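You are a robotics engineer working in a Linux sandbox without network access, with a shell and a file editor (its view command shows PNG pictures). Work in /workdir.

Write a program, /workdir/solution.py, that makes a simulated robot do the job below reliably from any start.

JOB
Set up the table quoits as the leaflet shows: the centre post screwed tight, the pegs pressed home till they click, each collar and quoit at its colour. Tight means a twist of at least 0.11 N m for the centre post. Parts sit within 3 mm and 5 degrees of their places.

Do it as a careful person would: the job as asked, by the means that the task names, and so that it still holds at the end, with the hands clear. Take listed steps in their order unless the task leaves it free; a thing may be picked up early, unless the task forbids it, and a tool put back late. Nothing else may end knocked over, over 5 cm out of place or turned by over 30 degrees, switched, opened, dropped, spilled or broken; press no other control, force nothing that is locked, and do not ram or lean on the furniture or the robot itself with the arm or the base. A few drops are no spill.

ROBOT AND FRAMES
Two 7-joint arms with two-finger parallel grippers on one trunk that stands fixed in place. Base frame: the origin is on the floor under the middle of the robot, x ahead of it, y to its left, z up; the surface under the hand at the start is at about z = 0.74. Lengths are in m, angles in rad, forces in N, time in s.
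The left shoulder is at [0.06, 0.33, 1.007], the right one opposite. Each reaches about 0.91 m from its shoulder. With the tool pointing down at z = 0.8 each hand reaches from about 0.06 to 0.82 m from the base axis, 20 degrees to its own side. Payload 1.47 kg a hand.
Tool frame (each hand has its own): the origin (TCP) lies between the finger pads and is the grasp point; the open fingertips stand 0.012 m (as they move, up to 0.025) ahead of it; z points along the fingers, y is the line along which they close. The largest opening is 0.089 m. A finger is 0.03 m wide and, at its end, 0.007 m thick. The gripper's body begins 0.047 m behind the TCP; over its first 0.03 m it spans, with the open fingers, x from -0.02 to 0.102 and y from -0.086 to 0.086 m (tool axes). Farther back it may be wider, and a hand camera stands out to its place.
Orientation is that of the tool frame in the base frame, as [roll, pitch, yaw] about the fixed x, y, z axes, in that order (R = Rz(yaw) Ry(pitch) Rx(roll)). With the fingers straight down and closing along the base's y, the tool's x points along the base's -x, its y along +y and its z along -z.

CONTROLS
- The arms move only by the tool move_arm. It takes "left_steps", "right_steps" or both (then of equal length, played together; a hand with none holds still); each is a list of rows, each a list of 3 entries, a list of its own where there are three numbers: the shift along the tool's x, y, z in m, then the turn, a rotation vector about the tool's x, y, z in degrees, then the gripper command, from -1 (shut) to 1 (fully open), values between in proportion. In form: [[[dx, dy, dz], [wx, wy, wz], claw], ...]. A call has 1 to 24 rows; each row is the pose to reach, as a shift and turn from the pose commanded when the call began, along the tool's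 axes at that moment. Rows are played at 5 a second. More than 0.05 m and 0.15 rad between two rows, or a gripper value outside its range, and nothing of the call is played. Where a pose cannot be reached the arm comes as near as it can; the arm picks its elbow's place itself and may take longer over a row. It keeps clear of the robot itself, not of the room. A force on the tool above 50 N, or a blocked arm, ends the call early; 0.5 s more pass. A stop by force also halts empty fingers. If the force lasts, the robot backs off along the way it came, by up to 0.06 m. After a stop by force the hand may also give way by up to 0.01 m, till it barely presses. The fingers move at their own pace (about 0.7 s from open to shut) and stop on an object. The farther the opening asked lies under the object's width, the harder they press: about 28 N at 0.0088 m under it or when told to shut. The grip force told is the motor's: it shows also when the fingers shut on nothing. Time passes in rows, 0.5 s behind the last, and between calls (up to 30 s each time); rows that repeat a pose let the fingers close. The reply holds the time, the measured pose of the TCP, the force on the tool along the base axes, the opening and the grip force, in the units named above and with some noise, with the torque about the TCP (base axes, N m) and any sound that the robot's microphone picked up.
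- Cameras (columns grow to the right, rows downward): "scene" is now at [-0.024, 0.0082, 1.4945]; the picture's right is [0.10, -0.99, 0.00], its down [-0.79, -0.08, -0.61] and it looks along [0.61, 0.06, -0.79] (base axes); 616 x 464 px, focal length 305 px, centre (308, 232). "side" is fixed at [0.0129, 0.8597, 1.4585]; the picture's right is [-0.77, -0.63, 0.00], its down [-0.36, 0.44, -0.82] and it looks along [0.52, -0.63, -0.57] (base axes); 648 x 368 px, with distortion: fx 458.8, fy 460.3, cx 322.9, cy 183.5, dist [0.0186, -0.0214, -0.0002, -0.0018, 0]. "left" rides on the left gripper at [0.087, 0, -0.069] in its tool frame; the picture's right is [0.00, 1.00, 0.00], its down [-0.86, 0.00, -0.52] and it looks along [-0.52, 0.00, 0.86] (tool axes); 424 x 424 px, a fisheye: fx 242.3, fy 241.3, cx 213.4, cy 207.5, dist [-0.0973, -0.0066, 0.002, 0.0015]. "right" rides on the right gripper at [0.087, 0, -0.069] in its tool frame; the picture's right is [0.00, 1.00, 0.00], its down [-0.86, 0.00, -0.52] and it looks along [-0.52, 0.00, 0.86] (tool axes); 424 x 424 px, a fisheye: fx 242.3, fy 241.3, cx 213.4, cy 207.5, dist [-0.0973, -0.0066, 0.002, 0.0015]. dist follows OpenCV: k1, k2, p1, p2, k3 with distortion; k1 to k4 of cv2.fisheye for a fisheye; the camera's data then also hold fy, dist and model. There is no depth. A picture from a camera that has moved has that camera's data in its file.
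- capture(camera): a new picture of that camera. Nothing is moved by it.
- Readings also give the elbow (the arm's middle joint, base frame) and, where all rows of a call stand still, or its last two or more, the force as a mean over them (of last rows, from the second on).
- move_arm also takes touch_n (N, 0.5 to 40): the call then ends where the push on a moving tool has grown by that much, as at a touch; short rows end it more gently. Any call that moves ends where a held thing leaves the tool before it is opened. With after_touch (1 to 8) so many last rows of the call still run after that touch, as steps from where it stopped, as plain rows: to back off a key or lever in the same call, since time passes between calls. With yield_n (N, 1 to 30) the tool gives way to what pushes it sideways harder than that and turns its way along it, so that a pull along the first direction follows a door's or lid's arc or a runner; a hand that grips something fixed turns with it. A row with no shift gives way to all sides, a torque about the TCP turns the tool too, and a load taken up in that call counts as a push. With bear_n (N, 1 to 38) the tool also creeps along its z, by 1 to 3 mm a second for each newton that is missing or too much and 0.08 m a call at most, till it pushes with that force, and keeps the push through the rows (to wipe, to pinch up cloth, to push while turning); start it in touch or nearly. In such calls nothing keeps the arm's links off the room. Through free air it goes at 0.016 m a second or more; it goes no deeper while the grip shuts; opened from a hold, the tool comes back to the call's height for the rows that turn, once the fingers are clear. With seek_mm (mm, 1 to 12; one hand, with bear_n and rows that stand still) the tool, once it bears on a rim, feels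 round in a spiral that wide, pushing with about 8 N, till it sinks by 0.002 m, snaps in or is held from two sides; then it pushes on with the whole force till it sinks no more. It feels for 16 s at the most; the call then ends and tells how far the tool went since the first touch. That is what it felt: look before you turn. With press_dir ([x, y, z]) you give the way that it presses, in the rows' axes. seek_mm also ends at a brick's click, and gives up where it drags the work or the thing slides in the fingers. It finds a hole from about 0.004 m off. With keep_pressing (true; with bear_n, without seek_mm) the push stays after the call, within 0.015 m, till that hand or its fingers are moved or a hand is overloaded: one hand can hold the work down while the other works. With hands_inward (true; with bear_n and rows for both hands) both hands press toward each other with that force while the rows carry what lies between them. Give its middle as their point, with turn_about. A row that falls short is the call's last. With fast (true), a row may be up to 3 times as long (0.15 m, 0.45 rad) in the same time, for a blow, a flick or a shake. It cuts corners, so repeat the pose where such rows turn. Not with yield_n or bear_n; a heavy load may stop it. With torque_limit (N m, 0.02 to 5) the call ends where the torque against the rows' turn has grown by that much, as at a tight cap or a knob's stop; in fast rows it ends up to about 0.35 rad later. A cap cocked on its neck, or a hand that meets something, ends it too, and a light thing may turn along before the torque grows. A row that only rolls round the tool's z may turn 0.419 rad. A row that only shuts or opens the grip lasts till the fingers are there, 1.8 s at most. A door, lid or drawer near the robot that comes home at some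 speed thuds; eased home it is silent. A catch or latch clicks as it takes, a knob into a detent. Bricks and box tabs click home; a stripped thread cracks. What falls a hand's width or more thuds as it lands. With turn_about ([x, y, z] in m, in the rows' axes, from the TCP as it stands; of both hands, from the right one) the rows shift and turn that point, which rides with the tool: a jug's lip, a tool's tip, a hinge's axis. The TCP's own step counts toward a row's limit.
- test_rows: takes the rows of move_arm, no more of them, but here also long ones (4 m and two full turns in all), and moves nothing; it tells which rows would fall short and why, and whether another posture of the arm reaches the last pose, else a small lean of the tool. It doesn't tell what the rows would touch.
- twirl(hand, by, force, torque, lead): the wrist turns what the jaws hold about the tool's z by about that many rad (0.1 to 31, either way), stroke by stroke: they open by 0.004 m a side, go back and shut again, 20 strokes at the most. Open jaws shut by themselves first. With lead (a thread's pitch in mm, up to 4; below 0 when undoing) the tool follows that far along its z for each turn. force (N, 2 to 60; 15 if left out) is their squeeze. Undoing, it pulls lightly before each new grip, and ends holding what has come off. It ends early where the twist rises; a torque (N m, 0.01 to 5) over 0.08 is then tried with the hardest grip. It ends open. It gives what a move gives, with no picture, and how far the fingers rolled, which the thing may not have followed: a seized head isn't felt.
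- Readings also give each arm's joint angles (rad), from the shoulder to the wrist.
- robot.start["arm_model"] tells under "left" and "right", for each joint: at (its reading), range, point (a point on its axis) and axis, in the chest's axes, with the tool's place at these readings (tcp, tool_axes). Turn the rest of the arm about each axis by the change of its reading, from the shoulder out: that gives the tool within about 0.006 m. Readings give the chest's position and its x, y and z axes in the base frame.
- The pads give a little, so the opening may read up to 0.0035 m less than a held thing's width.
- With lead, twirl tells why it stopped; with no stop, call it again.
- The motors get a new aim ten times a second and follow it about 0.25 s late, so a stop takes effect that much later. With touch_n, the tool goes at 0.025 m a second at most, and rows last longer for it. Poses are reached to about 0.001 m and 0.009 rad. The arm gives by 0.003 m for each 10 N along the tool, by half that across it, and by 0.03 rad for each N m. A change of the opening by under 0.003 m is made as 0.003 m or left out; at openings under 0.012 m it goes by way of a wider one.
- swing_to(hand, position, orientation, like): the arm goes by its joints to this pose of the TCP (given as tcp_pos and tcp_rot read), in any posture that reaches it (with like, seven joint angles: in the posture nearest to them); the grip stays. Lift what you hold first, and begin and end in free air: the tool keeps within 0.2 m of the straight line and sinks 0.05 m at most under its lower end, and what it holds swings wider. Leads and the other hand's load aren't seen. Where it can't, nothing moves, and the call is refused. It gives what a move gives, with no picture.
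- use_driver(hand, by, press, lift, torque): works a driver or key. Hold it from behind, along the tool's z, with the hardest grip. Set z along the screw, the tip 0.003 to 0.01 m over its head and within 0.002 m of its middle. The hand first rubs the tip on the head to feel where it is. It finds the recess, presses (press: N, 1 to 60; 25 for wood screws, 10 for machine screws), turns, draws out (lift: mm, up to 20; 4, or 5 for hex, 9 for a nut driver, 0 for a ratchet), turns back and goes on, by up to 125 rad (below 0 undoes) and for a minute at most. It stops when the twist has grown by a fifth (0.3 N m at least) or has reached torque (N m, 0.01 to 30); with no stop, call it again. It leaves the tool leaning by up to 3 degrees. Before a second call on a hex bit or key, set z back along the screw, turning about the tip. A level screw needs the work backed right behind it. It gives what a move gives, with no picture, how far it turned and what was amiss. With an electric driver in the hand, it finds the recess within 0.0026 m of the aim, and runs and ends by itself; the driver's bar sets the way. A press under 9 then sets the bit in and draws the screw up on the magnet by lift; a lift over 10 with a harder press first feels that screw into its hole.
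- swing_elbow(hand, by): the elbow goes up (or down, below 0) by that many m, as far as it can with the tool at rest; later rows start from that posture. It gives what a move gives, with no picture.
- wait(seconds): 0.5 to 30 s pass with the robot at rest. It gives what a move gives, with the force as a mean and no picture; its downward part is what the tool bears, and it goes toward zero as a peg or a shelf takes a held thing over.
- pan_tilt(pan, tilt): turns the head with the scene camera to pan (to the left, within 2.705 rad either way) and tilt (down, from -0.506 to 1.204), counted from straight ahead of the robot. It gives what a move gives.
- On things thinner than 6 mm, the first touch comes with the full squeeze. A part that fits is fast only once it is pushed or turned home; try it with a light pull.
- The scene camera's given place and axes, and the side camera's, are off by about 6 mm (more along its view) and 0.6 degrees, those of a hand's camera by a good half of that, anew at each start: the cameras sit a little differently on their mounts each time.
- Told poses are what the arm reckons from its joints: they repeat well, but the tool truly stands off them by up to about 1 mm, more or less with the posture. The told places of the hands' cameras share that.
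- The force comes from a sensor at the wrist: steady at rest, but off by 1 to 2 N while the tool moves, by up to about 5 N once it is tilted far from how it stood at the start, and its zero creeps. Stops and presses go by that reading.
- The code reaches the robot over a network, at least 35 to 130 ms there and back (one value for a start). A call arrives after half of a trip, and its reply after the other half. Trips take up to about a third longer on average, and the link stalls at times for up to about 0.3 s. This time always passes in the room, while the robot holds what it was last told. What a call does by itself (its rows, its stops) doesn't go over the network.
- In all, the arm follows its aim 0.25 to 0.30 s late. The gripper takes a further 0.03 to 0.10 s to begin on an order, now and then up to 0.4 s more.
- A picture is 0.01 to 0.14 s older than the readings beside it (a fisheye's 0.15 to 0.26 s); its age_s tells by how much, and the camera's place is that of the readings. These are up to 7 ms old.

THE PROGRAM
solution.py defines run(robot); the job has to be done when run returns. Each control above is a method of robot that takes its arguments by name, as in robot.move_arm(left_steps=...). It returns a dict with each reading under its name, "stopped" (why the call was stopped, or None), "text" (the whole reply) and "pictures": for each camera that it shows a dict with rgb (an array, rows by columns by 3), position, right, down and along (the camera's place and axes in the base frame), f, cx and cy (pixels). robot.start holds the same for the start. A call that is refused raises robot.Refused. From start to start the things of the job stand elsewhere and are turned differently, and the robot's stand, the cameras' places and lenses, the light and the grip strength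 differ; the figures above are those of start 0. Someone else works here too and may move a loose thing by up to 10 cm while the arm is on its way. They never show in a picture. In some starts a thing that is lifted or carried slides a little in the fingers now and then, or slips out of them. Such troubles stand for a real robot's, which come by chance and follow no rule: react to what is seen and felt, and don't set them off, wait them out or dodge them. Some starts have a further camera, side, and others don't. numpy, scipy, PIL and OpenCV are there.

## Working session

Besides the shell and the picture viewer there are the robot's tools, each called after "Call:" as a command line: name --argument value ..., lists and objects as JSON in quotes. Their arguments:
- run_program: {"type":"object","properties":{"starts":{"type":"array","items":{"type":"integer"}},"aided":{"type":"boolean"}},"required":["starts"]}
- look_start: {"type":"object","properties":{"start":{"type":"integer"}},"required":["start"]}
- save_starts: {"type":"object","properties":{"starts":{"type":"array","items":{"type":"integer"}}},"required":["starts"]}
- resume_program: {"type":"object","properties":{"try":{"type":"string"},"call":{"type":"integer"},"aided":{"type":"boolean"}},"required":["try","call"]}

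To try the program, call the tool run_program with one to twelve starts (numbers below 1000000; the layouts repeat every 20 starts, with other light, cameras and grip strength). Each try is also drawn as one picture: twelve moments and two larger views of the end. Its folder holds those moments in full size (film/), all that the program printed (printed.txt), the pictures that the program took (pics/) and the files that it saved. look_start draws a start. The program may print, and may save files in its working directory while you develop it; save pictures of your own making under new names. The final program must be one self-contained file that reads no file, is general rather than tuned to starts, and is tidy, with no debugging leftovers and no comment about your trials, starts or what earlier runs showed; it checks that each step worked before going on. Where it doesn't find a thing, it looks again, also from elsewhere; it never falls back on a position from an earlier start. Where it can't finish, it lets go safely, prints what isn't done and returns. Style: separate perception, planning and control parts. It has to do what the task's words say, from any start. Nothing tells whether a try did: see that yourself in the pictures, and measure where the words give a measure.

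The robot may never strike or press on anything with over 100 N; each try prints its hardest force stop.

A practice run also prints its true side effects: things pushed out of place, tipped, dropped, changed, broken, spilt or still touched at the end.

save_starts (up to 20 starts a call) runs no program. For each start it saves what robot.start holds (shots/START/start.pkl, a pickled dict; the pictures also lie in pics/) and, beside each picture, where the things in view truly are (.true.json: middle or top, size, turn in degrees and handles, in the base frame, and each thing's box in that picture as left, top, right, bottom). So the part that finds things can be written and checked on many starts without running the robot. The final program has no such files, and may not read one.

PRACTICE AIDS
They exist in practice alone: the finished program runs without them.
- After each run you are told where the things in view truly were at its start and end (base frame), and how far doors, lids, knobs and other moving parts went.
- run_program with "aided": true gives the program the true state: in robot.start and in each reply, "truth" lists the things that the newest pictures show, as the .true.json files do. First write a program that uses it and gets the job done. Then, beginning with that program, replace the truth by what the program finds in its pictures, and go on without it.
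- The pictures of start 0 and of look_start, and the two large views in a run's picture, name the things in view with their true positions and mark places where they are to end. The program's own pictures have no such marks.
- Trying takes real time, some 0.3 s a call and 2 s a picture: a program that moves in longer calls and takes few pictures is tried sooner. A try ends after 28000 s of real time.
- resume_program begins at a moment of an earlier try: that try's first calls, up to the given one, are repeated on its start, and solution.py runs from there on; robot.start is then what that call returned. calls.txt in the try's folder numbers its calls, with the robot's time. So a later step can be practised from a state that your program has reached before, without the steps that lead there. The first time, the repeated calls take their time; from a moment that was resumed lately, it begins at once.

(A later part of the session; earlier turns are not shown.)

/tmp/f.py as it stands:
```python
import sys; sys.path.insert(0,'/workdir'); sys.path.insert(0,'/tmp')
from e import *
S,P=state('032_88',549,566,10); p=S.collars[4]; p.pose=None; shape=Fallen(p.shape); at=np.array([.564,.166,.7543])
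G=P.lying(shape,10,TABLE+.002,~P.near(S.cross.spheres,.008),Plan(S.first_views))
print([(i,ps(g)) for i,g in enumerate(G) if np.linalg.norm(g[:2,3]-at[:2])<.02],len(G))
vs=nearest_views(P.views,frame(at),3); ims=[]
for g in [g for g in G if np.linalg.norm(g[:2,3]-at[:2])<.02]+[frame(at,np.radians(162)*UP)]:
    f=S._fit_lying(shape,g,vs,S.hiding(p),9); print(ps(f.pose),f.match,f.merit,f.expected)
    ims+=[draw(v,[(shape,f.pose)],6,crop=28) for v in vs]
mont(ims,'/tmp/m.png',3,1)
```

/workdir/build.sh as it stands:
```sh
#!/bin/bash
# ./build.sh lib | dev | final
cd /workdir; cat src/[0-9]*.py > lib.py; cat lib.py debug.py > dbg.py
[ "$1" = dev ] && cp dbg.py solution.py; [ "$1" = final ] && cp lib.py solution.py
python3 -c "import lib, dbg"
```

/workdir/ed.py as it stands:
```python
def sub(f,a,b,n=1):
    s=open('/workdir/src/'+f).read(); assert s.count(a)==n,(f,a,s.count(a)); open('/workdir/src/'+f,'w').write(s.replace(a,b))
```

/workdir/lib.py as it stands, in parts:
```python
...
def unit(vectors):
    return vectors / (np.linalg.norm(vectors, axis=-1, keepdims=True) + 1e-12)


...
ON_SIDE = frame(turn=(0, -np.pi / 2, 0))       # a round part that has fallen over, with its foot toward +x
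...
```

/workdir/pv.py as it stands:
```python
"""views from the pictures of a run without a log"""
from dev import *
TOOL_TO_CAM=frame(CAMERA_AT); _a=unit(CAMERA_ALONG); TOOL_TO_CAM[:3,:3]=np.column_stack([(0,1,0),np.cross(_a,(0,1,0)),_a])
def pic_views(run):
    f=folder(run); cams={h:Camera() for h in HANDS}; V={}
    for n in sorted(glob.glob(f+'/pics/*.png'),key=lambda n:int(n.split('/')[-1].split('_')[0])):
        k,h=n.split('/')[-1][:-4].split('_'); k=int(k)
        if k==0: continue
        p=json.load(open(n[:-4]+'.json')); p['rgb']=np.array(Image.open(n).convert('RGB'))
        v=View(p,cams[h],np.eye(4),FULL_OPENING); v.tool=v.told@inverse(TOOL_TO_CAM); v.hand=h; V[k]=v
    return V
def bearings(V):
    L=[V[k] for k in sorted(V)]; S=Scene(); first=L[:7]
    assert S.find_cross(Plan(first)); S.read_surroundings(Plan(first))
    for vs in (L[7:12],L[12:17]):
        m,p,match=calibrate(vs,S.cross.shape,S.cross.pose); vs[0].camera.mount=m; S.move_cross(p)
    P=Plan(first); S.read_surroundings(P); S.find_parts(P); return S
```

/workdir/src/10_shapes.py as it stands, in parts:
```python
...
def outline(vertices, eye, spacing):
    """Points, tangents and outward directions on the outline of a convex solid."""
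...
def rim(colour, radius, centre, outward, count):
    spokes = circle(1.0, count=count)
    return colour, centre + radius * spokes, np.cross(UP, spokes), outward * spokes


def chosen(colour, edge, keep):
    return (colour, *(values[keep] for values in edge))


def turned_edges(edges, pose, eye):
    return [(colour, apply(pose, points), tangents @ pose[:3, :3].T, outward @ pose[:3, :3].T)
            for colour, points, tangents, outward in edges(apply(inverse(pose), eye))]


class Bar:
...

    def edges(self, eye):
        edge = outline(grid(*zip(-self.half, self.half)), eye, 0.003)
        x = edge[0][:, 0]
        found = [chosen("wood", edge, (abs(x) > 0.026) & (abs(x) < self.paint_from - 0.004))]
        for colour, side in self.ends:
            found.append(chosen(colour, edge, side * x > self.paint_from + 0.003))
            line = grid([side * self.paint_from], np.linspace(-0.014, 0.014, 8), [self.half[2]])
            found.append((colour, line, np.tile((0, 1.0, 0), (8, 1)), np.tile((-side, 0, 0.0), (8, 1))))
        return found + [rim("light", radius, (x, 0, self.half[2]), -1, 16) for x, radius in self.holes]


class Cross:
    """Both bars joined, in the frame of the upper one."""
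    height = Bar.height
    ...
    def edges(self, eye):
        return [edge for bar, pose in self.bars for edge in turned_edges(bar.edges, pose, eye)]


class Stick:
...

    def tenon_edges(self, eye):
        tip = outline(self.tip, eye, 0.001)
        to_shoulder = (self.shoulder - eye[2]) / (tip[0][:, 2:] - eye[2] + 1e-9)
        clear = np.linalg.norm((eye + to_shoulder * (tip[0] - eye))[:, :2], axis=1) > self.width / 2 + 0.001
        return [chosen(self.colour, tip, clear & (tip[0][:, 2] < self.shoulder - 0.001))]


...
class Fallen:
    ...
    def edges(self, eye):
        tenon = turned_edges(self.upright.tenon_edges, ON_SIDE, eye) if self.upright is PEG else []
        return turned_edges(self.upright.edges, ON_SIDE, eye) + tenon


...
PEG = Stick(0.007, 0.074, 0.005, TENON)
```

```bash
cd /workdir && cat src/50_control.py src/55_skills.py
```

```text
# ----------------------------------------------------------------------------
# Control: one arm with its hand and camera
# ----------------------------------------------------------------------------

class Link:
    """The robot, its latest readings, and how many clicks it has heard."""

    def __init__(self, robot):
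        self.robot = robot
        self.readings = robot.start
        self.clicks = 0

    def call(self, control, **arguments):
        try:
            reply = getattr(self.robot, control)(**arguments)
        except self.robot.Refused as refusal:
            raise Setback("%s was refused: %s" % (control, refusal))
        if "left_tcp_pos" in reply:
            self.readings = reply
        for line in reply["text"].splitlines():
            self.clicks += line.startswith("heard") and ("snap" in line or "click" in line)
        return reply


class Arm:
    def __init__(self, link, hand):
        self.link, self.hand = link, hand
        self.camera = Camera()
        self.aim = self.pose           # the commanded pose, which the robot does not tell
        self.asked = self.opening
        self.part = None
        self.on_part = None            # the hand's pose in the frame of the held part
        self.misses = 0                # how often that part has failed to go in with this grip

    def reading(self, name):
        return np.array(self.link.readings["%s_%s" % (self.hand, name)])

    @property
    def pose(self):
        pose = frame(self.reading("tcp_pos"))
        pose[:3, :3] = Rotation.from_euler("xyz", self.reading("tcp_rot")).as_matrix()
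        return pose

    @property
    def opening(self):
        return float(self.reading("gripper_width"))

    @property
    def force(self):
        return self.reading("force")

    @property
    def coordinates(self):
        wrist = self.reading("joint angles")[6] * (1 if self.hand == "left" else -1)
        return coordinates(self.aim, bearing(self.hand, self.aim[:3, 3]) + wrist)

    @property
    def wound_up(self):
        """Whether the shoulder has turned round behind the upper arm, where its range soon ends."""
        return abs(self.reading("joint angles")[2]) > np.pi / 2

    @property
    def held_pose(self):
        return self.pose @ inverse(self.on_part)

    @property
    def load(self):
        """The spheres of the held part in the tool frame."""
        return carried(inverse(self.on_part), self.part.shape.spheres) if self.part else NO_SPHERES

    def _play(self, rows, **options):
        """Play rows of (shift, turn) in the tool's axes; gives why the call stopped, or None."""
        claw = float(np.clip(2 * self.asked / FULL_OPENING - 1, -1, 1))
        steps = [[[float(v) for v in shift], [float(v) for v in np.degrees(turn)], claw] for shift, turn in rows]
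        stopped = self.link.call("move_arm", **{self.hand + "_steps": steps}, **options)["stopped"]
        self.aim = self.pose if stopped else self.aim @ frame(*rows[-1])
        if self.part is not None:
            self.part.pose = self.held_pose
            if self.opening < span(self.part.shape, self.on_part) - 0.008:
                lost, _ = self.part, self.forget_part()
                lost.pose = None
                raise Setback("the %s left the fingers" % lost.name)
        return stopped

    def _rows(self, poses):
        steps = [inverse(self.aim) @ pose for pose in poses]
        return [(step[:3, 3], Rotation.from_matrix(step[:3, :3]).as_rotvec()) for step in steps]

    def forget_part(self):
        if self.part is not None:
            self.part.held, self.part.views = False, []
        self.part, self.on_part, self.misses = None, None, 0

    def _sweep(self, waypoints):
        stride = 0.025 if self.part else 0.04
        poses, here = [], self.coordinates
        for there in waypoints:
            rows = max(np.linalg.norm((there - here)[:3]) / stride, np.linalg.norm((there - here)[3:]) / 0.125)
            if rows > 0.02 or there is waypoints[-1]:
                # The first and the last row of a stretch are half as long as the others.
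                count = max(int(np.ceil(rows)), 1)
                shares = np.minimum((np.arange(count + 1) + 0.5) / count, 1)
                poses += [from_coordinates(here + share * (there - here)) for share in shares]
                here = there
        poses += poses[-1:] * 2
        for first in range(0, len(poses), 24):
            stopped = self._play(self._rows(poses[first:first + 24]))
            if stopped:
                raise Setback("the %s arm was stopped: %s" % (self.hand, stopped))

    def follow(self, waypoints):
        """Go through free air by waypoints given as coordinates, and come to rest."""
        for remaining in (waypoints, waypoints[-1:]):
            self._sweep(remaining)
            off = inverse(self.aim) @ self.pose
            shift, turn = off[:3, 3], Rotation.from_matrix(off[:3, :3]).as_rotvec()
            if np.linalg.norm(shift) < 0.003 and np.linalg.norm(turn) < 0.03:
                self.aim = self.aim @ frame(0.25 * shift, 0.25 * turn)
                return
            self.aim = self.pose
        if np.linalg.norm(shift) > 0.015 or np.linalg.norm(turn) > 0.1:
            raise Setback("the %s arm fell short by %.3f m" % (self.hand, np.linalg.norm(shift)))

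    def move(self, pose):
        self.follow([coordinates(pose, self.coordinates[3])])

    def trim(self, pose):
        """Come as near to a pose close by as the joints' steps allow."""
        for _ in range(3):
            error = pose[:3, 3] - self.pose[:3, 3]
            turn = Rotation.from_matrix(pose[:3, :3] @ self.pose[:3, :3].T).magnitude()
            if np.linalg.norm(error[:2]) < 0.0005 and abs(error[2]) < 0.002 and turn < 0.012:
                return
            self.move(pose)

    def feel(self, pose, force):
        """Go slowly to a pose; True where something was touched on the way."""
        here, there = self.coordinates, coordinates(pose, self.coordinates[3])
        rows = max(np.linalg.norm((there - here)[:3]) / 0.004, abs(there - here)[3:].max() / 0.05)
        count = int(np.clip(rows, 1, 21)) + 1
        poses = [from_coordinates(values) for values in np.linspace(here, there, count + 1)[1:]]
        return self._play(self._rows(poses + poses[-1:] * 2), touch_n=force) is not None

    def step(self, shift=(0, 0, 0), roll=0.0):
        """A small step of the commanded pose, also under load; the forces are read at rest after it."""
        self._play([(self.aim[:3, :3].T @ shift, (0, 0, roll))] * 3)

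    def _downward(self):
        return [float(v) for v in self.aim[:3, :3].T @ -UP]

    def seek(self, radius_mm, force):
        """Bear down and feel round for a hole."""
        self._play([((0, 0, 0), (0, 0, 0))] * 5, bear_n=force, seek_mm=radius_mm, press_dir=self._downward())
        self.aim = self.pose

    def roll(self, angle, **options):
        """Turn the tool about its own axis; True where the twist ended the turn."""
        count = int(np.ceil(abs(angle) / (0.2 if "torque_limit" in options else 0.4)))
        return self._play([((0, 0, 0), (0, 0, angle * i / count)) for i in range(1, count + 1)], **options) is not None

    def unwind(self, joints):
        """Bring the arm back near these joint angles, with the hand ending where it is."""
        if abs(self.reading("joint angles") - joints).max() > 0.45:
            with contextlib.suppress(Setback):
                self.link.call("swing_to", hand=self.hand, like=list(joints), position=self.reading("tcp_pos").tolist(),
                               orientation=self.reading("tcp_rot").tolist())
            self.aim = self.pose

    def set_opening(self, opening):
        self.asked = min(opening, FULL_OPENING)
        self._play([((0, 0, 0), (0, 0, 0))])

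    def lean_in(self, depth):
        """Aim deeper under load. The arm then gives outward, which a step toward the shoulder makes up for."""
        inward = unit((SHOULDER[self.hand] - self.pose[:3, 3]) * (1, 1, 0))
        self.step(depth * (0.3 * inward - UP) + np.clip(0.0003 * self.force * (1, 1, 0), -0.002, 0.002))

    def bear(self, force):
        """Push straight down with about that force."""
        for _ in range(12):
            missing = force - self.force[2]
            if abs(missing) < 2:
                break
            self.lean_in(np.clip(0.0007 * missing, -0.008, 0.006))

    def ease(self):
        """Take a push back."""
        for _ in range(8):
            if self.force[2] < 2:
                break
            self.lean_in(-min(0.0007 * self.force[2], 0.008))
        self.aim = self.pose

    def grip(self, part):
        """Shut the fingers on a part. They centre it, and square it up unless they have caught it by its corners."""
        self.set_opening(0.0)
        held = inverse(self.pose) @ part.pose
        width = span(part.shape, inverse(held))
        if not -0.005 < self.opening - width < 0.003 + overhang(part.shape, inverse(held)):
            raise Setback("the fingers shut to %.4f m on the %s" % (self.opening, part.name))
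        if width == part.shape.width and self.opening < width + 0.0015:
            axis = unit(held[:3, 2] * (1, 0, 1))
            across = np.array([0.0, np.sign(held[1, 1]) if isinstance(part.shape, Bar) else 1.0, 0.0])
            held[:3, :3] = np.column_stack([np.cross(across, axis), across, axis])
        held[1, 3] = 0.0
        self.part, self.on_part, part.held = part, inverse(held), True
        part.pose = self.held_pose

    def release(self, opening):
        self.forget_part()
        self.set_opening(opening)

    def look(self):
        picture = self.link.call("capture", camera=self.hand)["pictures"][self.hand]
        return View(picture, self.camera, self.pose, self.opening)


# ----------------------------------------------------------------------------
# Control: looking round, fetching and carrying
# ----------------------------------------------------------------------------

# Where the cameras look, as (x, y, heading, tilt). The slanting views show the sticks clear of their rack.
DOWN, SLANT = CAMERA_TILT, CAMERA_TILT + 0.26
SURVEY = {"right": [(0.56, -0.38, 1.0, DOWN), (0.56, -0.1, -0.7, DOWN)],
          "left": [(0.6, 0.57, -0.7, DOWN), (0.52, 0.45, -0.9, SLANT), (0.62, 0.37, -1.0, DOWN),
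                   (0.52, 0.3, 1.0, SLANT), (0.56, 0.13, 0.7, DOWN)]}
WIDER_SURVEY = {"right": [(0.48, -0.52, 0.7, DOWN), (0.7, -0.45, 0.7, DOWN), (0.68, -0.2, -0.7, DOWN),
                          (0.5, -0.25, -0.9, SLANT), (0.5, 0.0, -0.6, SLANT)],
                "left": [(0.48, 0.7, -0.6, DOWN), (0.72, 0.66, -0.4, DOWN), (0.76, 0.45, -0.5, DOWN),
                         (0.66, 0.22, 0.7, DOWN), (0.45, 0.35, 1.1, DOWN)]}
# How a camera looks at the lower bar, as (height, heading from the shoulder's line, tilt).
CALIBRATION = [(0.96, 1.6, 0.0), (0.96, 0.8, DOWN), (0.95, 0.0, 0.0), (0.96, -1.6, 0.0), (0.99, -2.4, 0.0)]
PARKED_JOINTS = (-0.59, -0.4, 0.0, 2.3, 0.0, 1.23, -0.59)


class Handler:
    """Both arms at the table, and what they know of it."""

    def __init__(self, robot):
        self.link = Link(robot)
        self.arms = {hand: Arm(self.link, hand) for hand in HANDS}
        self.scene = Scene()

    def _go(self, arm, pose):
        arm.follow(route(arm.hand, arm.coordinates, pose, arm.opening, self.scene.spheres(arm.part), arm.load))

    def park(self, arm):
        pose = hand_pose((0.36, 1.6 * SHOULDER[arm.hand][1], 1.0), 0.0)
        if distance(arm.pose, pose) > 0.02:
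            self._go(arm, pose)
            arm.unwind(PARKED_JOINTS)

    def travel(self, arm, pose):
        """Take a hand over everything to a pose, with the other one out of the way."""
        for other in self.arms.values():
            if other is not arm:
                self.park(other)
        if arm.wound_up:
            self.park(arm)
        self._go(arm, pose)

    def rise(self, arm, height):
        arm.move(within_reach(arm.hand, shifted(arm.pose, height * UP)))

    def holder(self, part):
        return next((arm for arm in self.arms.values() if arm.part is part), None)

    def look_at(self, arm, point, height, heading, tilt):
        """A view of a point; None where the hand cannot go."""
        pose = viewpoint(self.scene, arm.hand, np.asarray(point), height, heading, tilt)
        if pose is None:
            return None
        if arm.part is None:
            arm.asked = FULL_OPENING
        self.travel(arm, pose)
        return arm.look()

    def overview(self, spots):
        views = [self.look_at(self.arms[hand], (x, y, TABLE), 1.04, heading, tilt)
                 for hand in spots for x, y, heading, tilt in spots[hand]]
        return [view for view in views if view]

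    def calibrate(self, arm):
        """Learn how a hand's camera sits from views of the lower bar all round."""
        for _ in range(3):
            middle = self.scene.cross.pose[:3, 3]
            views = [self.look_at(arm, middle, height, bearing(arm.hand, middle) + heading, tilt)
                     for height, heading, tilt in CALIBRATION]
            views = [view for view in views if view]
            if len(views) >= 3:
                mount, pose, match = calibrate(views, self.scene.cross.shape, self.scene.cross.pose)
                if match > 0.6:
                    arm.camera.mount = mount
                    self.scene.move_cross(pose)
                    return
            self.look_for_cross(arm)
        raise Setback("the %s camera's views of the lower bar do not agree" % arm.hand)

    def get_bearings(self):
        """Find the leaflet, the trays and the lower bar, calibrate the cameras, and find the parts."""
        for arm in self.arms.values():
            self.park(arm)
        views = self.overview(SURVEY)
        if not self.scene.find_cross(Plan(views)):
            views += self.overview(WIDER_SURVEY)
            if not self.scene.find_cross(Plan(views)):
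                raise Setback("the lower bar is not in sight")
        self.scene.read_surroundings(Plan(views))
        for arm in self.arms.values():
            self.calibrate(arm)
        plan = Plan(views)
        self.scene.read_surroundings(plan)
        self.scene.find_parts(plan)

    def survey(self, part):
        """Find the cross and the parts anew; look from more places if the one that is wanted is in doubt."""
        scene, views = self.scene, []
        if not scene.post.seated:
            scene.book(scene.upper, False)
        for spots in (SURVEY, WIDER_SURVEY):
            views += self.overview(spots)
            plan = Plan(views)
            found = scene.find_cross(plan)
            if found:
                scene.read_surroundings(plan)
                scene.review(views, slack=0.0015)
                scene.find_parts(plan, last_look=spots is WIDER_SURVEY)
                if part.pose is not None and part.trust > 0.55:
                    return
        if not found:
            raise Setback("the cross is not in sight")

    def look_for_cross(self, arm):
        """Find the cross anew with one hand; False if it is not in sight."""
        views = []
        for x, y, heading in ((0.62, 0.05, 0.0), (0.55, -0.05, -0.6), (0.55, 0.15, 0.6)):
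            views += self.overview({arm.hand: [(x, y, bearing(arm.hand, np.array([x, y, 0])) + heading, 0.3)]})
            if views and self.scene.find_cross(Plan(views)):
                return True
        return False

    def inspect(self):
        """Look at the cross from all round; True if every part is at its seat."""
        middle, views = self.scene.cross.pose[:3, 3], []
        for hand, arm in self.arms.items():
            views += [self.look_at(arm, middle, 1.0, bearing(hand, middle) + heading, 0.15) for heading in (-1.3, 1.3)]
        views = [view for view in views if view]
        if len(views) < 2 or not self.scene.track_cross(views):
            raise Setback("the cross is not where it was")
        self.scene.review(views)
        return not self.scene.loose()

    def _track(self, arm, part):
        if not self.scene.track(part, arm.look()):
            raise Setback("the %s is not where it was" % part.name)

    def fetch(self, part, choose):
        """Pick a part up by the grasp that choose(hands) gives, and lift it.

        Gives the arm, or None where a closer look at the part calls for another plan.
        """
        def hover(height):
            return within_reach(arm.hand, shifted(part.pose @ grasp.on_part, height * UP))

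        grasp = choose(HANDS)
        arm = self.arms[grasp.hand]
        arm.asked = FULL_OPENING
        high = OVERHEAD - lowest_point(part.pose @ grasp.on_part, grasp.opening, NO_SPHERES)
        self.travel(arm, hover(max(high, 0.07)))
        self._track(arm, part)
        grasp = choose([arm.hand])
        if grasp is None:
            return None
        arm.set_opening(grasp.opening)
        self.travel(arm, hover(0.03))
        self._track(arm, part)
        goal = part.pose @ grasp.on_part
        if not np.allclose(goal[:3, :3], arm.pose[:3, :3], atol=0.3):
            return None
        arm.move(hover(0.022))
        part.missed.append(goal)
        if arm.feel(goal, 4):
            if arm.pose[2, 3] > goal[2, 3] + 0.003:
                raise Setback("the fingers touched something above the %s" % part.name)
            arm.step(0.001 * UP)
        arm.grip(part)
        arm.move(shifted(arm.pose, 0.02 * UP))
        part.missed.pop()
        self.check_grip(arm, arm.look())
        return arm

    def check_grip(self, arm, view):
        arm.on_part = inverse(fit_held(arm.part.shape, arm.held_pose, view)) @ arm.pose

    def hover(self, arm, heights):
        """Bring the held part down to each height above its seat, looking at it and at the cross every time.

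        Gives the hand's pose for letting go.
        """
        part, scene = arm.part, self.scene
        way = placing(scene, part, arm.hand, arm.on_part, scene.target(part))
        if way is None:
            raise Setback("the %s hand cannot bring the %s to its place" % (arm.hand, part.name))

        def goal(height):
            return shifted(scene.target(part) @ frame(turn=way.spin * UP) @ arm.on_part, height * UP)

        for height in heights:
            if height == heights[0]:
                self.travel(arm, within_reach(arm.hand, goal(height)))
            else:
                arm.move(goal(height + way.drop))
            view = arm.look()
            self.check_grip(arm, view)
            if not scene.track_cross([view]):
                raise Setback("the cross is not where it was")
            arm.trim(goal(height + way.drop * (height != heights[0])))
        return goal(way.drop)

    def let_go(self, arm):
        """Open the fingers and take them up clear of everything."""
        arm.release(arm.opening + 0.012)
        self.withdraw(arm)

    def withdraw(self, arm):
        height = OVERHEAD - lowest_point(arm.pose, arm.opening, arm.load)
        if height > 0:
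            self.rise(arm, height)

    def put_down(self, arm, place):
        """Lay the held part on the table at a pose."""
        part = arm.part
        way = placing(self.scene, part, arm.hand, arm.on_part, place)
        if way is None:
            raise Setback("the %s hand cannot put the %s down" % (arm.hand, part.name))
        goal = place @ frame(turn=way.spin * UP) @ arm.on_part
        self.travel(arm, shifted(goal, 0.03 * UP))
        arm.feel(shifted(goal, -0.008 * UP), 4)
        self.let_go(arm)
        part.pose = place

    def drag(self, part):
        """Draw a flat part into the open with the shut fingertips, and look where it has got to."""
        way = None if isinstance(part.shape, Stick) or is_on_side(part.pose) else dragging(self.scene, part)
        if way is None:
            raise Setback("no hand can take the %s" % part.name)
        hand, goal, shift = way
        arm = self.arms[hand]
        arm.asked = 0.0
        self.travel(arm, shifted(goal, 0.025 * UP))
        hooked = isinstance(part.shape, Quoit)
        touched = arm.feel(goal if hooked else shifted(goal, -0.003 * UP), 3)
        if arm.pose[2, 3] > goal[2, 3] + 0.004:
            raise Setback("the fingertips touched something above the %s" % part.name)
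        if touched and not hooked:
            arm.bear(6)
        arm.feel(shifted(arm.aim, shift), 12)
        arm.ease()
        self.withdraw(arm)
        self.survey(part)

    def put_aside(self, arm):
        """Lay the held part on any free piece of the table."""
        for place in resting_places(self.scene, arm.part):
            if placing(self.scene, arm.part, arm.hand, arm.on_part, place):
                return self.put_down(arm, place)
        raise Setback("there is no room to put the %s down" % arm.part.name)
```

```bash
cd /workdir && cat src/60_job.py
```

```text
# ----------------------------------------------------------------------------
# The job
# ----------------------------------------------------------------------------

ATTEMPTS = 9
STROKE = 4.6                       # how far the wrist turns the post at a time


class Job(Handler):
    def height_over_seat(self, arm):
        return arm.held_pose[2, 3] - self.scene.target(arm.part)[2, 3]

    def overhead(self, part):
        """How high over its seat a part clears everything."""
        return OVERHEAD - underside(part.shape, self.scene.target(part))

    def relay(self, part):
        """Put a part down where a hand can take it on to its seat; else clear away what is beside it, or drag it."""
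        scene, lying_at = self.scene, part.pose
        for rough in (False, True):
            for place in resting_places(scene, part) if can_be_taken(scene, part, rough) else []:
                def choose(hands):
                    return transfer(scene, part, place, hands, rough)

                part.pose = place
                onward = transfer(scene, part, scene.target(part))
                part.pose = lying_at
                if onward and choose(HANDS):
                    arm = self.fetch(part, choose)
                    return arm and self.put_down(arm, place)
        other = in_the_way(scene, part)
        if other is None or any(can_be_taken(scene, part, rough) for rough in (False, True)):
            return self.drag(part)
        self.relay(other)

    def take(self, part):
        """The arm that holds a part so that it can bring it to its seat."""
        def choose(hands):
            return transfer(self.scene, part, self.scene.target(part), hands)

        for arm in self.arms.values():
            ready = arm.part is part and placing(self.scene, part, arm.hand, arm.on_part, self.scene.target(part))
            if arm.part is not None and (not ready or arm.misses > (1 if isinstance(part.shape, Stick) else 0)):
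                self.put_aside(arm)
        for _ in range(6):
            if part.pose is None:
                raise Setback("the %s is not in sight" % part.name)
            if part.held:
                return self.holder(part)
            if choose(HANDS):
                self.fetch(part, choose)
            else:
                self.relay(part)
        raise Setback("the %s does not come to hand" % part.name)

    def lower(self, arm, goal, entered):
        """Lower the held part until it is at most so high above its seat; feel round where it meets a rim."""
        arm.feel(shifted(goal, -0.001 * UP), 4)
        for radius_mm in (4, 8):
            if self.height_over_seat(arm) > entered:
                arm.seek(radius_mm, 8)
        if self.height_over_seat(arm) > entered:
            arm.misses += 1
            raise Setback("the %s did not go in" % arm.part.name)

    def leave(self, arm):
        """Let go of a part at its seat, and look whether it has stayed there."""
        part = arm.part
        part.placings += 1
        arm.ease()
        arm.release(arm.opening + 0.012)
        self.scene.book(part, True)
        self.withdraw(arm)
        view = arm.look()
        if not self.scene.track_cross([view]):
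            raise Setback("the cross is not where it was")
        self.scene.check_seat(part, [view])
        if part.pose is None:
            raise Setback("the %s does not seem to be at its place" % part.name)

    def lay_upper_bar(self, part):
        arm = self.take(part)
        self.lower(arm, self.hover(arm, (0.08, 0.031)), 0.003)
        self.leave(arm)

    def stand_post(self, part):
        arm = self.take(part)
        self.lower(arm, self.hover(arm, (0.07, 0.022)), 0.008)
        self.leave(arm)

    def run_down(self, arm):
        """Turn the post with the fingers, bearing down on it so that the cross stays put; True once it gets stiff."""
        arm.set_opening(0.0)
        if abs(arm.opening - POST.width) > 0.005:
            self.scene.book(self.scene.post, False)
            raise Setback("the fingers did not meet the centre post")
        arm.bear(10)
        stiff = arm.roll(STROKE, torque_limit=0.08)
        arm.ease()
        arm.set_opening(0.034)
        return stiff

    def tighten(self, arm, start, push):
        """Turn the post under the palm, which bears more twist than the fingers; gives the twist that it stands."""
        unloaded = arm.reading("torque")[2]
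        if not arm.feel(shifted(start, -0.04 * UP), 3):
            raise Setback("the palm did not meet the centre post")
        arm.bear(push)
        arm.roll(STROKE - 0.5, torque_limit=1.7 * TIGHT)
        arm.bear(push)
        twists = [0.0, 0.0]
        while len(twists) < 9 and min(twists[-2:]) < 2 * TIGHT:
            arm.step(roll=0.05)
            twists.append(arm.reading("torque")[2] - unloaded)
        arm.ease()
        return np.median(twists[-3:])

    def screw_post(self, post):
        arm = min(self.arms.values(), key=lambda arm: strain(arm.hand, post.pose @ hand_on(POST, 0.0, 0.0)))
        heading = bearing(arm.hand, post.pose[:3, 3]) + STROKE / 2
        on_post = hand_on(POST, heading, 0.0)
        arm.asked = 0.04
        self.travel(arm, shifted(on_post, post.pose[:3, 3] + 0.05 * UP))
        if not self.scene.track_cross([arm.look()]):
            raise Setback("the cross is not where it was")
        start = shifted(on_post, post.pose[:3, 3])

        def return_stroke():
            if arm.pose[2, 3] < start[2, 3] - 0.01:
                self.rise(arm, 0.008)
            arm.roll(arm.coordinates[3] - heading)
            arm.move(start)

        arm.move(shifted(start, 0.03 * UP))
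        if arm.feel(start, 4):
            raise Setback("the fingers touched something above the centre post")
        for _ in range(5):
            stiff = self.run_down(arm)
            return_stroke()
            if stiff:
                break
        for push in (28, 28, 32, 36, 36, 36, 36, 36):
            post.fast = self.tighten(arm, start, push) > 1.6 * TIGHT
            if post.fast:
                return self.withdraw(arm)
            return_stroke()
        raise Setback("the centre post does not get tight")

    def press(self, arm, deepest):
        """Push straight down until there is a click; True if there was one."""
        clicks = self.link.clicks
        for _ in range(24):
            if self.link.clicks > clicks or arm.force[2] > 42 or arm.pose[2, 3] < deepest:
                break
            arm.lean_in(0.003)
        arm.ease()
        return self.link.clicks > clicks

    def insert_peg(self, peg):
        arm = self.take(peg)
        goal = self.hover(arm, (self.overhead(peg), TENON + 0.008))
        self.lower(arm, goal, TENON - 0.0015)
        peg.fast = self.press(arm, goal[2, 3] - 0.004)
        self.leave(arm)

    def press_home(self, peg):
        """Press on the top of a peg with the shut fingertips."""
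        way = fingertip_pose(self.scene, peg, apply(peg.pose, (0, 0, PEG.height / 2)))
        if way is None:
            raise Setback("no hand gets to the top of the %s" % peg.name)
        hand, goal = way
        arm = self.arms[hand]
        arm.asked = 0.0
        self.travel(arm, shifted(goal, 0.025 * UP))
        if not arm.feel(shifted(goal, -0.003 * UP), 3):
            self.scene.book(peg, False)
            raise Setback("the fingertips did not meet the %s" % peg.name)
        peg.fast = self.press(arm, goal[2, 3] - 0.004) or arm.pose[2, 3] < goal[2, 3] + 0.002
        self.withdraw(arm)
        if not peg.fast:
            raise Setback("the %s does not go home" % peg.name)

    def thread_ring(self, ring):
        arm = self.take(ring)
        goal = self.hover(arm, (self.overhead(ring),))
        if isinstance(ring.shape, Quoit):
            arm.move(shifted(goal, 0.02 * UP))
            arm.trim(shifted(goal, 0.02 * UP))
        self.lower(arm, goal, 0.04)
        self.leave(arm)

    def to_do(self):
        """What is left of the leaflet's steps, in their order, as (words, action, part)."""
        scene = self.scene
        steps = [(scene.upper.seated, "lay the %s", self.lay_upper_bar, scene.upper),
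                 (scene.post.seated, "stand the %s on the cross", self.stand_post, scene.post),
                 (scene.post.fast, "screw the %s tight", self.screw_post, scene.post)]
        for peg in scene.pegs:
            steps += [(peg.seated, "put in the %s", self.insert_peg, peg),
                      (peg.fast, "press home the %s", self.press_home, peg)]
        steps += [(ring.seated, "put on the %s", self.thread_ring, ring) for ring in scene.collars + scene.quoits]
        return [(words % part.name, action, part) for done, words, action, part in steps if not done]

    def recover(self, part):
        """After a setback: take the hands up and see how things stand."""
        if part in self.scene.loose() and part.pose is not None:
            self.scene.mirages.append(part.pose)
        for arm in self.arms.values():
            arm.ease()
            if arm.part is None and arm.asked == 0:
                arm.set_opening(arm.opening + 0.012)
            self.withdraw(arm)
            self.park(arm)
        if not (part.held and self.look_for_cross(self.holder(part))):
            self.survey(part)

    def next_step(self):
        return (self.to_do() or [("inspect the set", None, self.scene.cross)])[0]

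    def work(self):
        """Do the steps; after a setback, look round and take up the first one that is not done."""
        attempts, troubled = collections.Counter(), False
        while True:
            words, action, part = self.next_step()
            attempts[words] += 1
            if attempts[words] > ATTEMPTS:
                raise Setback("%d attempts to %s have failed" % (ATTEMPTS, words))
            try:
                if troubled:
                    self.recover(part)
                    troubled = False
                    words, action, part = self.next_step()
                if action:
                    action(part)
                elif self.inspect():
                    return
            except Setback as setback:
                print("Setback while trying to %s: %s." % (words, setback))
                troubled = True

    def finish(self):
        """Lay down whatever is still held, and take the hands away."""
        for arm in sorted(self.arms.values(), key=lambda arm: arm.part is None):
            for _ in range(3):
                try:
                    arm.ease()
                    self.withdraw(arm)
                    if arm.part is not None:
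                        self.put_aside(arm)
                    self.park(arm)
                    break
                except Setback as setback:
                    print("Setback while taking the %s hand away: %s." % (arm.hand, setback))


def run(robot):
    job = Job(robot)
    try:
        job.get_bearings()
        job.work()
    except Exception as reason:
        print("Stopped: %s." % reason)
    job.finish()
    left = [words for words, _, _ in job.to_do()]
    print("Not done: %s." % "; ".join(left) if left else "The table quoits are set up.")
```

```bash
cd /workdir && sed -n 88,112p src/20_vision.py; cat ed.py; cat dev.py | head -80; ls runs | tail -20
```

```text
    def _score(self, colour):
        hue, saturation, value = np.moveaxis(self.hsv, 2, 0)
        if colour == "light":
            return np.log(value + 0.05)
        if colour == "grey":
            return ramp(saturation, 0.3, 0.18) * (1 - self.score("table"))
        if colour == "white":
            return self.score("grey") * ramp(value, 0.8, 1.2)
        if colour == "white edge":
            return 1.7 * self.score("grey") * np.clip(np.log(value / 0.35 + 1e-6), 0, 1.5)
        middle, full, none, pale, vivid = HUES[colour]
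        score = ramp(abs((hue - middle + 180) % 360 - 180), none, full) * ramp(saturation, pale, vivid)
        if colour == "table":
            score = score * ramp(saturation, 0.42, 0.3) * ramp(value, 1.4, 1.25)
        elif colour == "yellow":
            # In shade yellow takes on the hue of wood, but grows more vivid.
            score = score * ramp(hue + 40 * saturation, 61, 66)
        elif "wood" in colour:
            score = score * (1 - self.score("yellow") * ramp(saturation, 0.5, 0.62))
        return score * (ramp(value, 0.2, 0.35) if colour == "blue" else ramp(value, 0.08, 0.16))


def sample(image, pixels):
    pixels = pixels.astype(np.float32)
    return cv2.remap(image, pixels[..., 0], pixels[..., 1], cv2.INTER_LINEAR)
def sub(f,a,b,n=1):
    s=open('/workdir/src/'+f).read(); assert s.count(a)==n,(f,a,s.count(a)); open('/workdir/src/'+f,'w').write(s.replace(a,b))
import pickle, json, glob, time, sys
import numpy as np, cv2
from PIL import Image
from replay import *
from mont import mont
np.set_printoptions(precision=4,suppress=True,linewidth=200)
def draw(view,items=(),scale=2,spheres=NO_SPHERES,crop=None,centre=None,marks=True):
    im=cv2.resize(np.clip(view.rgb*150,0,255).astype(np.uint8),None,fx=scale,fy=scale,interpolation=cv2.INTER_CUBIC)
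    allp=[]
    for shape,pose in items:
        for g in shape.edges(apply(inverse(pose),view.pose[:3,3])):
            if not len(g[1]): continue
            X=apply(pose,g[1]); s=view.sees(X,spheres)
            for uv,k in zip(view.project(X),s):
                if marks: cv2.circle(im,tuple(int(round(v)) for v in (uv+.5)*scale-.5),1,(255,0,255) if k else (90,90,255),-1)
                allp.append(uv)
        if marks:
            e=Edges(view,shape,pose,2,spheres)
            for uv in e.targets: cv2.circle(im,tuple(int(round(v)) for v in (uv+.5)*scale-.5),1,(0,255,0),-1)
    if crop:
        c=(np.clip(np.mean(allp,0) if centre is None else view.project(np.array(centre)),crop,424-crop)*scale).astype(int); r=int(crop*scale); im=im[c[1]-r:c[1]+r,c[0]-r:c[0]+r]
    return im
def ps(T): return '%s yaw %.1f lean %.1f'%(T[:3,3],np.degrees(yaw_of(T)),np.degrees(lean_of(T)))
def gray(a): return np.repeat(np.clip(a*255,0,255).astype(np.uint8)[...,None],3,2)
def top(a): return np.ascontiguousarray(a[::-1,::-1])
def run_views(n):
    """views of a run with calibrated cameras"""
    j=replay(n,45); V=views(n,{h:j.arms[h].camera for h in HANDS}); return j,V
import re
def calibrated(n):
    """views of a run with cameras calibrated as in the run (independent of the present code)"""
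    cams={h:Camera() for h in HANDS}; V=views(n,cams)
    for l in open(folder(n)+'/trace.txt'):
        m=re.match(r'(\d+) t\d+ +calib \d+ \[(.*?)\] \[(.*?)\]',l)
        if m: V[int(m[1])].camera.mount=frame(np.array(m[2].split(),float)/1000,np.array(m[3].split(),float)/1000)
    return V
def events(n,pat):
    for l in open(folder(n)+'/trace.txt'):
        m=re.match(r'(\d+) t\d+ +'+pat,l)
        if m: yield int(m[1]),m,l
def nums(s): return np.array(s.split(),float)
_V={}
def survey(f):
    d=pickle.load(open('/workdir/surv/%s.pkl'%f,'rb'))
    if d['run'] not in _V: _V.clear(); _V[d['run']]=calibrated(d['run'])
    V=_V[d['run']]
    for v in V.values(): v.scores={}
    vs=[V[i] for i in d['calls']]; S=Scene(); S.move_cross(d['cross'])
    for p in S.parts:
        if p.name in d['seated']: S.book(p,True)
    T={}
    for v in vs:
        for t in v.truth or []:
            if not any(u['name']==t['name'] and (t['name']!='peg' or np.linalg.norm(np.subtract(u['centre'],t['centre']))<.01) for u in T.values()): T[len(T)]=t
    return S,vs,list(T.values()),[V[i] for i in sorted(V)[:7]]
def mosaic(P,z=TRAY+.007):
    L=P._lookup(z); w=[x[1]**3 for x in L]; w=np.array(w); w=w/(w.sum(0)+1e-9)
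    return np.clip(150*sum(sample(v.rgb,px)*k[...,None] for v,(px,_),k in zip(P.views,L,w)),0,255).astype(np.uint8)
027_start74
027_start76
027_start77
027_start78
027_start79
027_start80
028_start71
029_start101
029_start102
029_start103
029_start104
029_start105
030_start102
031_start102
032_start86
032_start87
032_start88
032_start89
032_start90
032_start91
```

```bash
cd /workdir && python3 - <<'E'
from ed import sub
sub('10_shapes.py','''    def tenon_edges(self, eye):
        tip = outline(self.tip, eye, 0.001)
        to_shoulder = (self.shoulder - eye[2]) / (tip[0][:, 2:] - eye[2] + 1e-9)
        clear = np.linalg.norm((eye + to_shoulder * (tip[0] - eye))[:, :2], axis=1) > self.width / 2 + 0.001
        return [chosen(self.colour, tip, clear & (tip[0][:, 2] < self.shoulder - 0.001))]
''','''    def fallen_edges(self, eye):
        tip = outline(self.tip, eye, 0.001)
        to_shoulder = (self.shoulder - eye[2]) / (tip[0][:, 2:] - eye[2] + 1e-9)
        clear = np.linalg.norm((eye + to_shoulder * (tip[0] - eye))[:, :2], axis=1) > self.width / 2 + 0.001
        return self.edges(eye) + [chosen(self.colour, tip, clear & (tip[0][:, 2] < self.shoulder - 0.001))]
''')
sub('10_shapes.py','''    def edges(self, eye):
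        top = np.array([0, 0, np.sign(eye[2]) * (self.height / 2 - 0.0005)])
        bore = rim("light", self.bore, top, -1, 24)
        if self.colour == "white":
            return [rim("white", self.width / 2 - 0.0002, top, 1, 48), bore]
        return [(self.colour, *outline(self.body, eye, 0.002)), bore]
''','''    def edges(self, eye):
        """In a grey tray the white one shows only its lit top."""
        top = np.array([0, 0, np.sign(eye[2]) * (self.height / 2 - 0.0005)])
        bore = rim("light", self.bore, top, -1, 24)
        if self.colour == "white":
            return [rim("white", self.width / 2 - 0.0002, top, 1, 48), bore]
        return [(self.colour, *outline(self.body, eye, 0.002)), bore]

    def fallen_edges(self, eye):
        """The bore shows only from well in front of a face."""
        facing = abs(unit(eye)[2]) > 0.4
        return [(self.colour, *outline(self.body, eye, 0.002))] + self.edges(eye)[1:] * int(facing)
''')
sub('10_shapes.py','''        tenon = turned_edges(self.upright.tenon_edges, ON_SIDE, eye) if self.upright is PEG else []
        return turned_edges(self.upright.edges, ON_SIDE, eye) + tenon
''','''        return turned_edges(self.upright.fallen_edges, ON_SIDE, eye)
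''')
E
./build.sh lib; python3 /tmp/f.py; python3 /tmp/e.py
```

```text
[(0, '[0.565  0.17   0.7542] yaw 138.0 lean 0.0')] 10
[0.5644 0.1666 0.7543] yaw 159.8 lean 0.0 0.7526315789473684 0.73509138820304 190
[0.5644 0.1665 0.7543] yaw 159.9 lean 0.0 0.7578947368421053 0.7408934336324563 190
[0.5644 0.1666 0.7543] yaw -22.6 lean 90.0 0.73509138820304
   [0.5644 0.1666 0.7543] yaw 159.8 lean 0.0 0.75 0.74
   [0.5682 0.1804 0.7742] yaw 160.3 lean 0.0 0.59 0.48
[0.74, 0.97, 0.95, 0.99, 0.97, 0.93]
('left', array([ 0.6438,  0.0504,  0.7669,  0.6981,  0.    , -0.    ]), array([ 0.0318, -0.0318,  0.    ]), np.float64(0.01287495069107817)) 0.2488558292388916
1 1 False ('left', array([ 0.6378,  0.141 ,  0.7769,  0.5236,  0.    , -0.    ]), array([0.0318, 0.0318, 0.    ]), np.float64(0.005)) True
1 -1 False ('left', array([ 0.6334,  0.0645,  0.7769, -0.6981,  0.    , -0.    ]), array([ 0.0212, -0.0212,  0.    ]), np.float64(0.005)) True
-1 1 False ('right', array([ 0.5604,  0.1465,  0.7769,  2.0944,  0.    , -0.    ]), array([-0.0318,  0.0318,  0.    ]), np.float64(0.005)) True
-1 -1 False ('left', array([ 0.5558,  0.068 ,  0.7769, -2.2689,  0.    , -0.    ]), array([-0.0318, -0.0318,  0.    ]), np.float64(0.005)) True
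```

```bash
cd /workdir && cat fe.py; ls surv | wc -l; ls surv | tr '\n' ' '
```

```text
"""fallen-search evaluation on stored surveys"""
from pv import *
import os
def cands(S,part,plan):
    out=[]; f0=Scene.fit_loose
    def spy(self,p,g,v,r=8):
        f=f0(self,p,g,v,r)
        if f: out.append((f,f.merit))
        return f
    Scene.fit_loose=spy; part.pose=None; S.find_fallen(part,plan,True); Scene.fit_loose=f0; part.pose=None
    return sorted([f for f,m in out if not is_buried(carried(f.pose, part.shape.spheres), S.hiding(part))],key=lambda f:-f.merit)
def show(tag,S,part,plan,truths):
    C=cands(S,part,plan); d=lambda f:min([np.linalg.norm(f.pose[:2,3]-t[:2]) for t in truths] or [9])
    good=[f for f in C if d(f)<.012]; bad=[f for f in C if d(f)>.04]
    s='%-12s %-8s'%(tag,part.name[:8])
    if good:
        t=min(truths,key=lambda t:np.linalg.norm(good[0].pose[:2,3]-t[:2])); s+=' true %.2f z%.3f err %s'%(good[0].merit,t[2],np.round((good[0].pose[:3,3]-t)*1000).astype(int))
    else: s+=' MISSED %s'%np.round(truths,3).tolist()
    print(s,'| false',[('%.2f'%f.merit,np.round(f.pose[:3,3],3).tolist()) for f in bad[:1]],flush=True)
def new_cases():
    V=pic_views('029_102'); S=bearings(V)
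    for p in [S.upper,S.post]+S.pegs[:3]: S.book(p,True); p.fast=True
    for ks in ((299,302,305,307,309,311,313),(319,321,325,327,330,332,334),(345,347,351,353,355,357,359)):
        P=Plan([V[k] for k in ks]); S.find_cross(P); S.read_surroundings(P); show('029_102',S,S.pegs[3],P,[np.array([.682,.437,.77])])
def old_cases(pre):
    racks={}; seen=set()
    for f in sorted(os.listdir('surv')):
        f=f[:-4]
        if not f.startswith(pre): continue
        S,vs,T,first=survey(f)
        if f[:6] not in racks:
            S0=Scene(); P=Plan(first); S0.find_cross(P); S0.read_surroundings(P); S0.find_parts(P); racks[f[:6]]=S0.rack
        S.rack=racks[f[:6]]; S.first_views=first
        for name,parts in (('peg',S.pegs),('centre post',[S.post])):
            ts=[np.array(t['centre']) for t in T if t['name']==name and t['tilt']>50]
            key=(f[:6],str(np.round(ts,2)))
            if ts and S.loose(parts) and key not in seen:
                seen.add(key); P=Plan(vs); S.read_surroundings(P); show(f,S,S.loose(parts)[-1],P,ts)
if __name__=='__main__':
    new_cases() if sys.argv[1]=='new' else old_cases(tuple(sys.argv[1:]))
109
022_44_0044.pkl 022_44_0101.pkl 022_44_0129.pkl 022_44_0149.pkl 022_45_0044.pkl 022_45_0100.pkl 022_45_0231.pkl 022_45_0291.pkl 022_45_0359.pkl 022_45_0375.pkl 022_45_0392.pkl 022_46_0044.pkl 022_46_0096.pkl 022_46_0124.pkl 022_46_0252.pkl 022_46_0280.pkl 022_46_0341.pkl 022_46_0400.pkl 022_46_0445.pkl 022_46_0473.pkl 022_46_0501.pkl 022_47_0044.pkl 022_47_0097.pkl 022_47_0253.pkl 022_47_0316.pkl 022_47_0344.pkl 022_47_0371.pkl 023_48_0044.pkl 023_48_0074.pkl 023_48_0104.pkl 023_48_0145.pkl 023_48_0187.pkl 023_48_0216.pkl 023_48_0266.pkl 023_49_0044.pkl 023_49_0074.pkl 023_49_0104.pkl 023_49_0145.pkl 023_49_0183.pkl 023_49_0212.pkl 023_49_0260.pkl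 023_50_0043.pkl 023_50_0073.pkl 023_50_0103.pkl 023_50_0144.pkl 023_50_0186.pkl 023_50_0215.pkl 023_50_0269.pkl 023_51_0044.pkl 023_51_0074.pkl 023_51_0104.pkl 023_51_0145.pkl 023_51_0187.pkl 023_51_0216.pkl 023_51_0262.pkl 023_52_0044.pkl 023_52_0074.pkl 023_52_0104.pkl 023_52_0145.pkl 023_52_0187.pkl 023_52_0216.pkl 023_52_0266.pkl 024_53_0043.pkl 024_53_0242.pkl 024_53_0306.pkl 024_53_0486.pkl 024_54_0043.pkl 024_54_0076.pkl 024_54_0100.pkl 024_54_0117.pkl 024_54_0141.pkl 024_54_0158.pkl 024_54_0182.pkl 024_54_0202.pkl 024_54_0227.pkl 024_55_0043.pkl 024_55_0076.pkl 024_55_0215.pkl 024_55_0235.pkl 024_55_0254.pkl 024_55_0274.pkl 024_55_0378.pkl 024_55_0402.pkl 024_55_0419.pkl 024_55_0444.pkl 024_55_0461.pkl 024_55_0485.pkl 024_55_0502.pkl 024_55_0526.pkl 024_56_0043.pkl 024_56_0072.pkl 024_56_0364.pkl 024_56_0430.pkl 024_56_0503.pkl 024_56_0557.pkl 024_56_0614.pkl 024_56_0725.pkl 024_57_0044.pkl 024_57_0099.pkl 024_57_0463.pkl 024_57_0516.pkl 024_58_0043.pkl 024_58_0188.pkl 024_58_0252.pkl 024_58_0347.pkl 024_58_0366.pkl 024_58_0385.pkl 024_58_0409.pkl 024_58_0426.pkl # notes (dev only)
```

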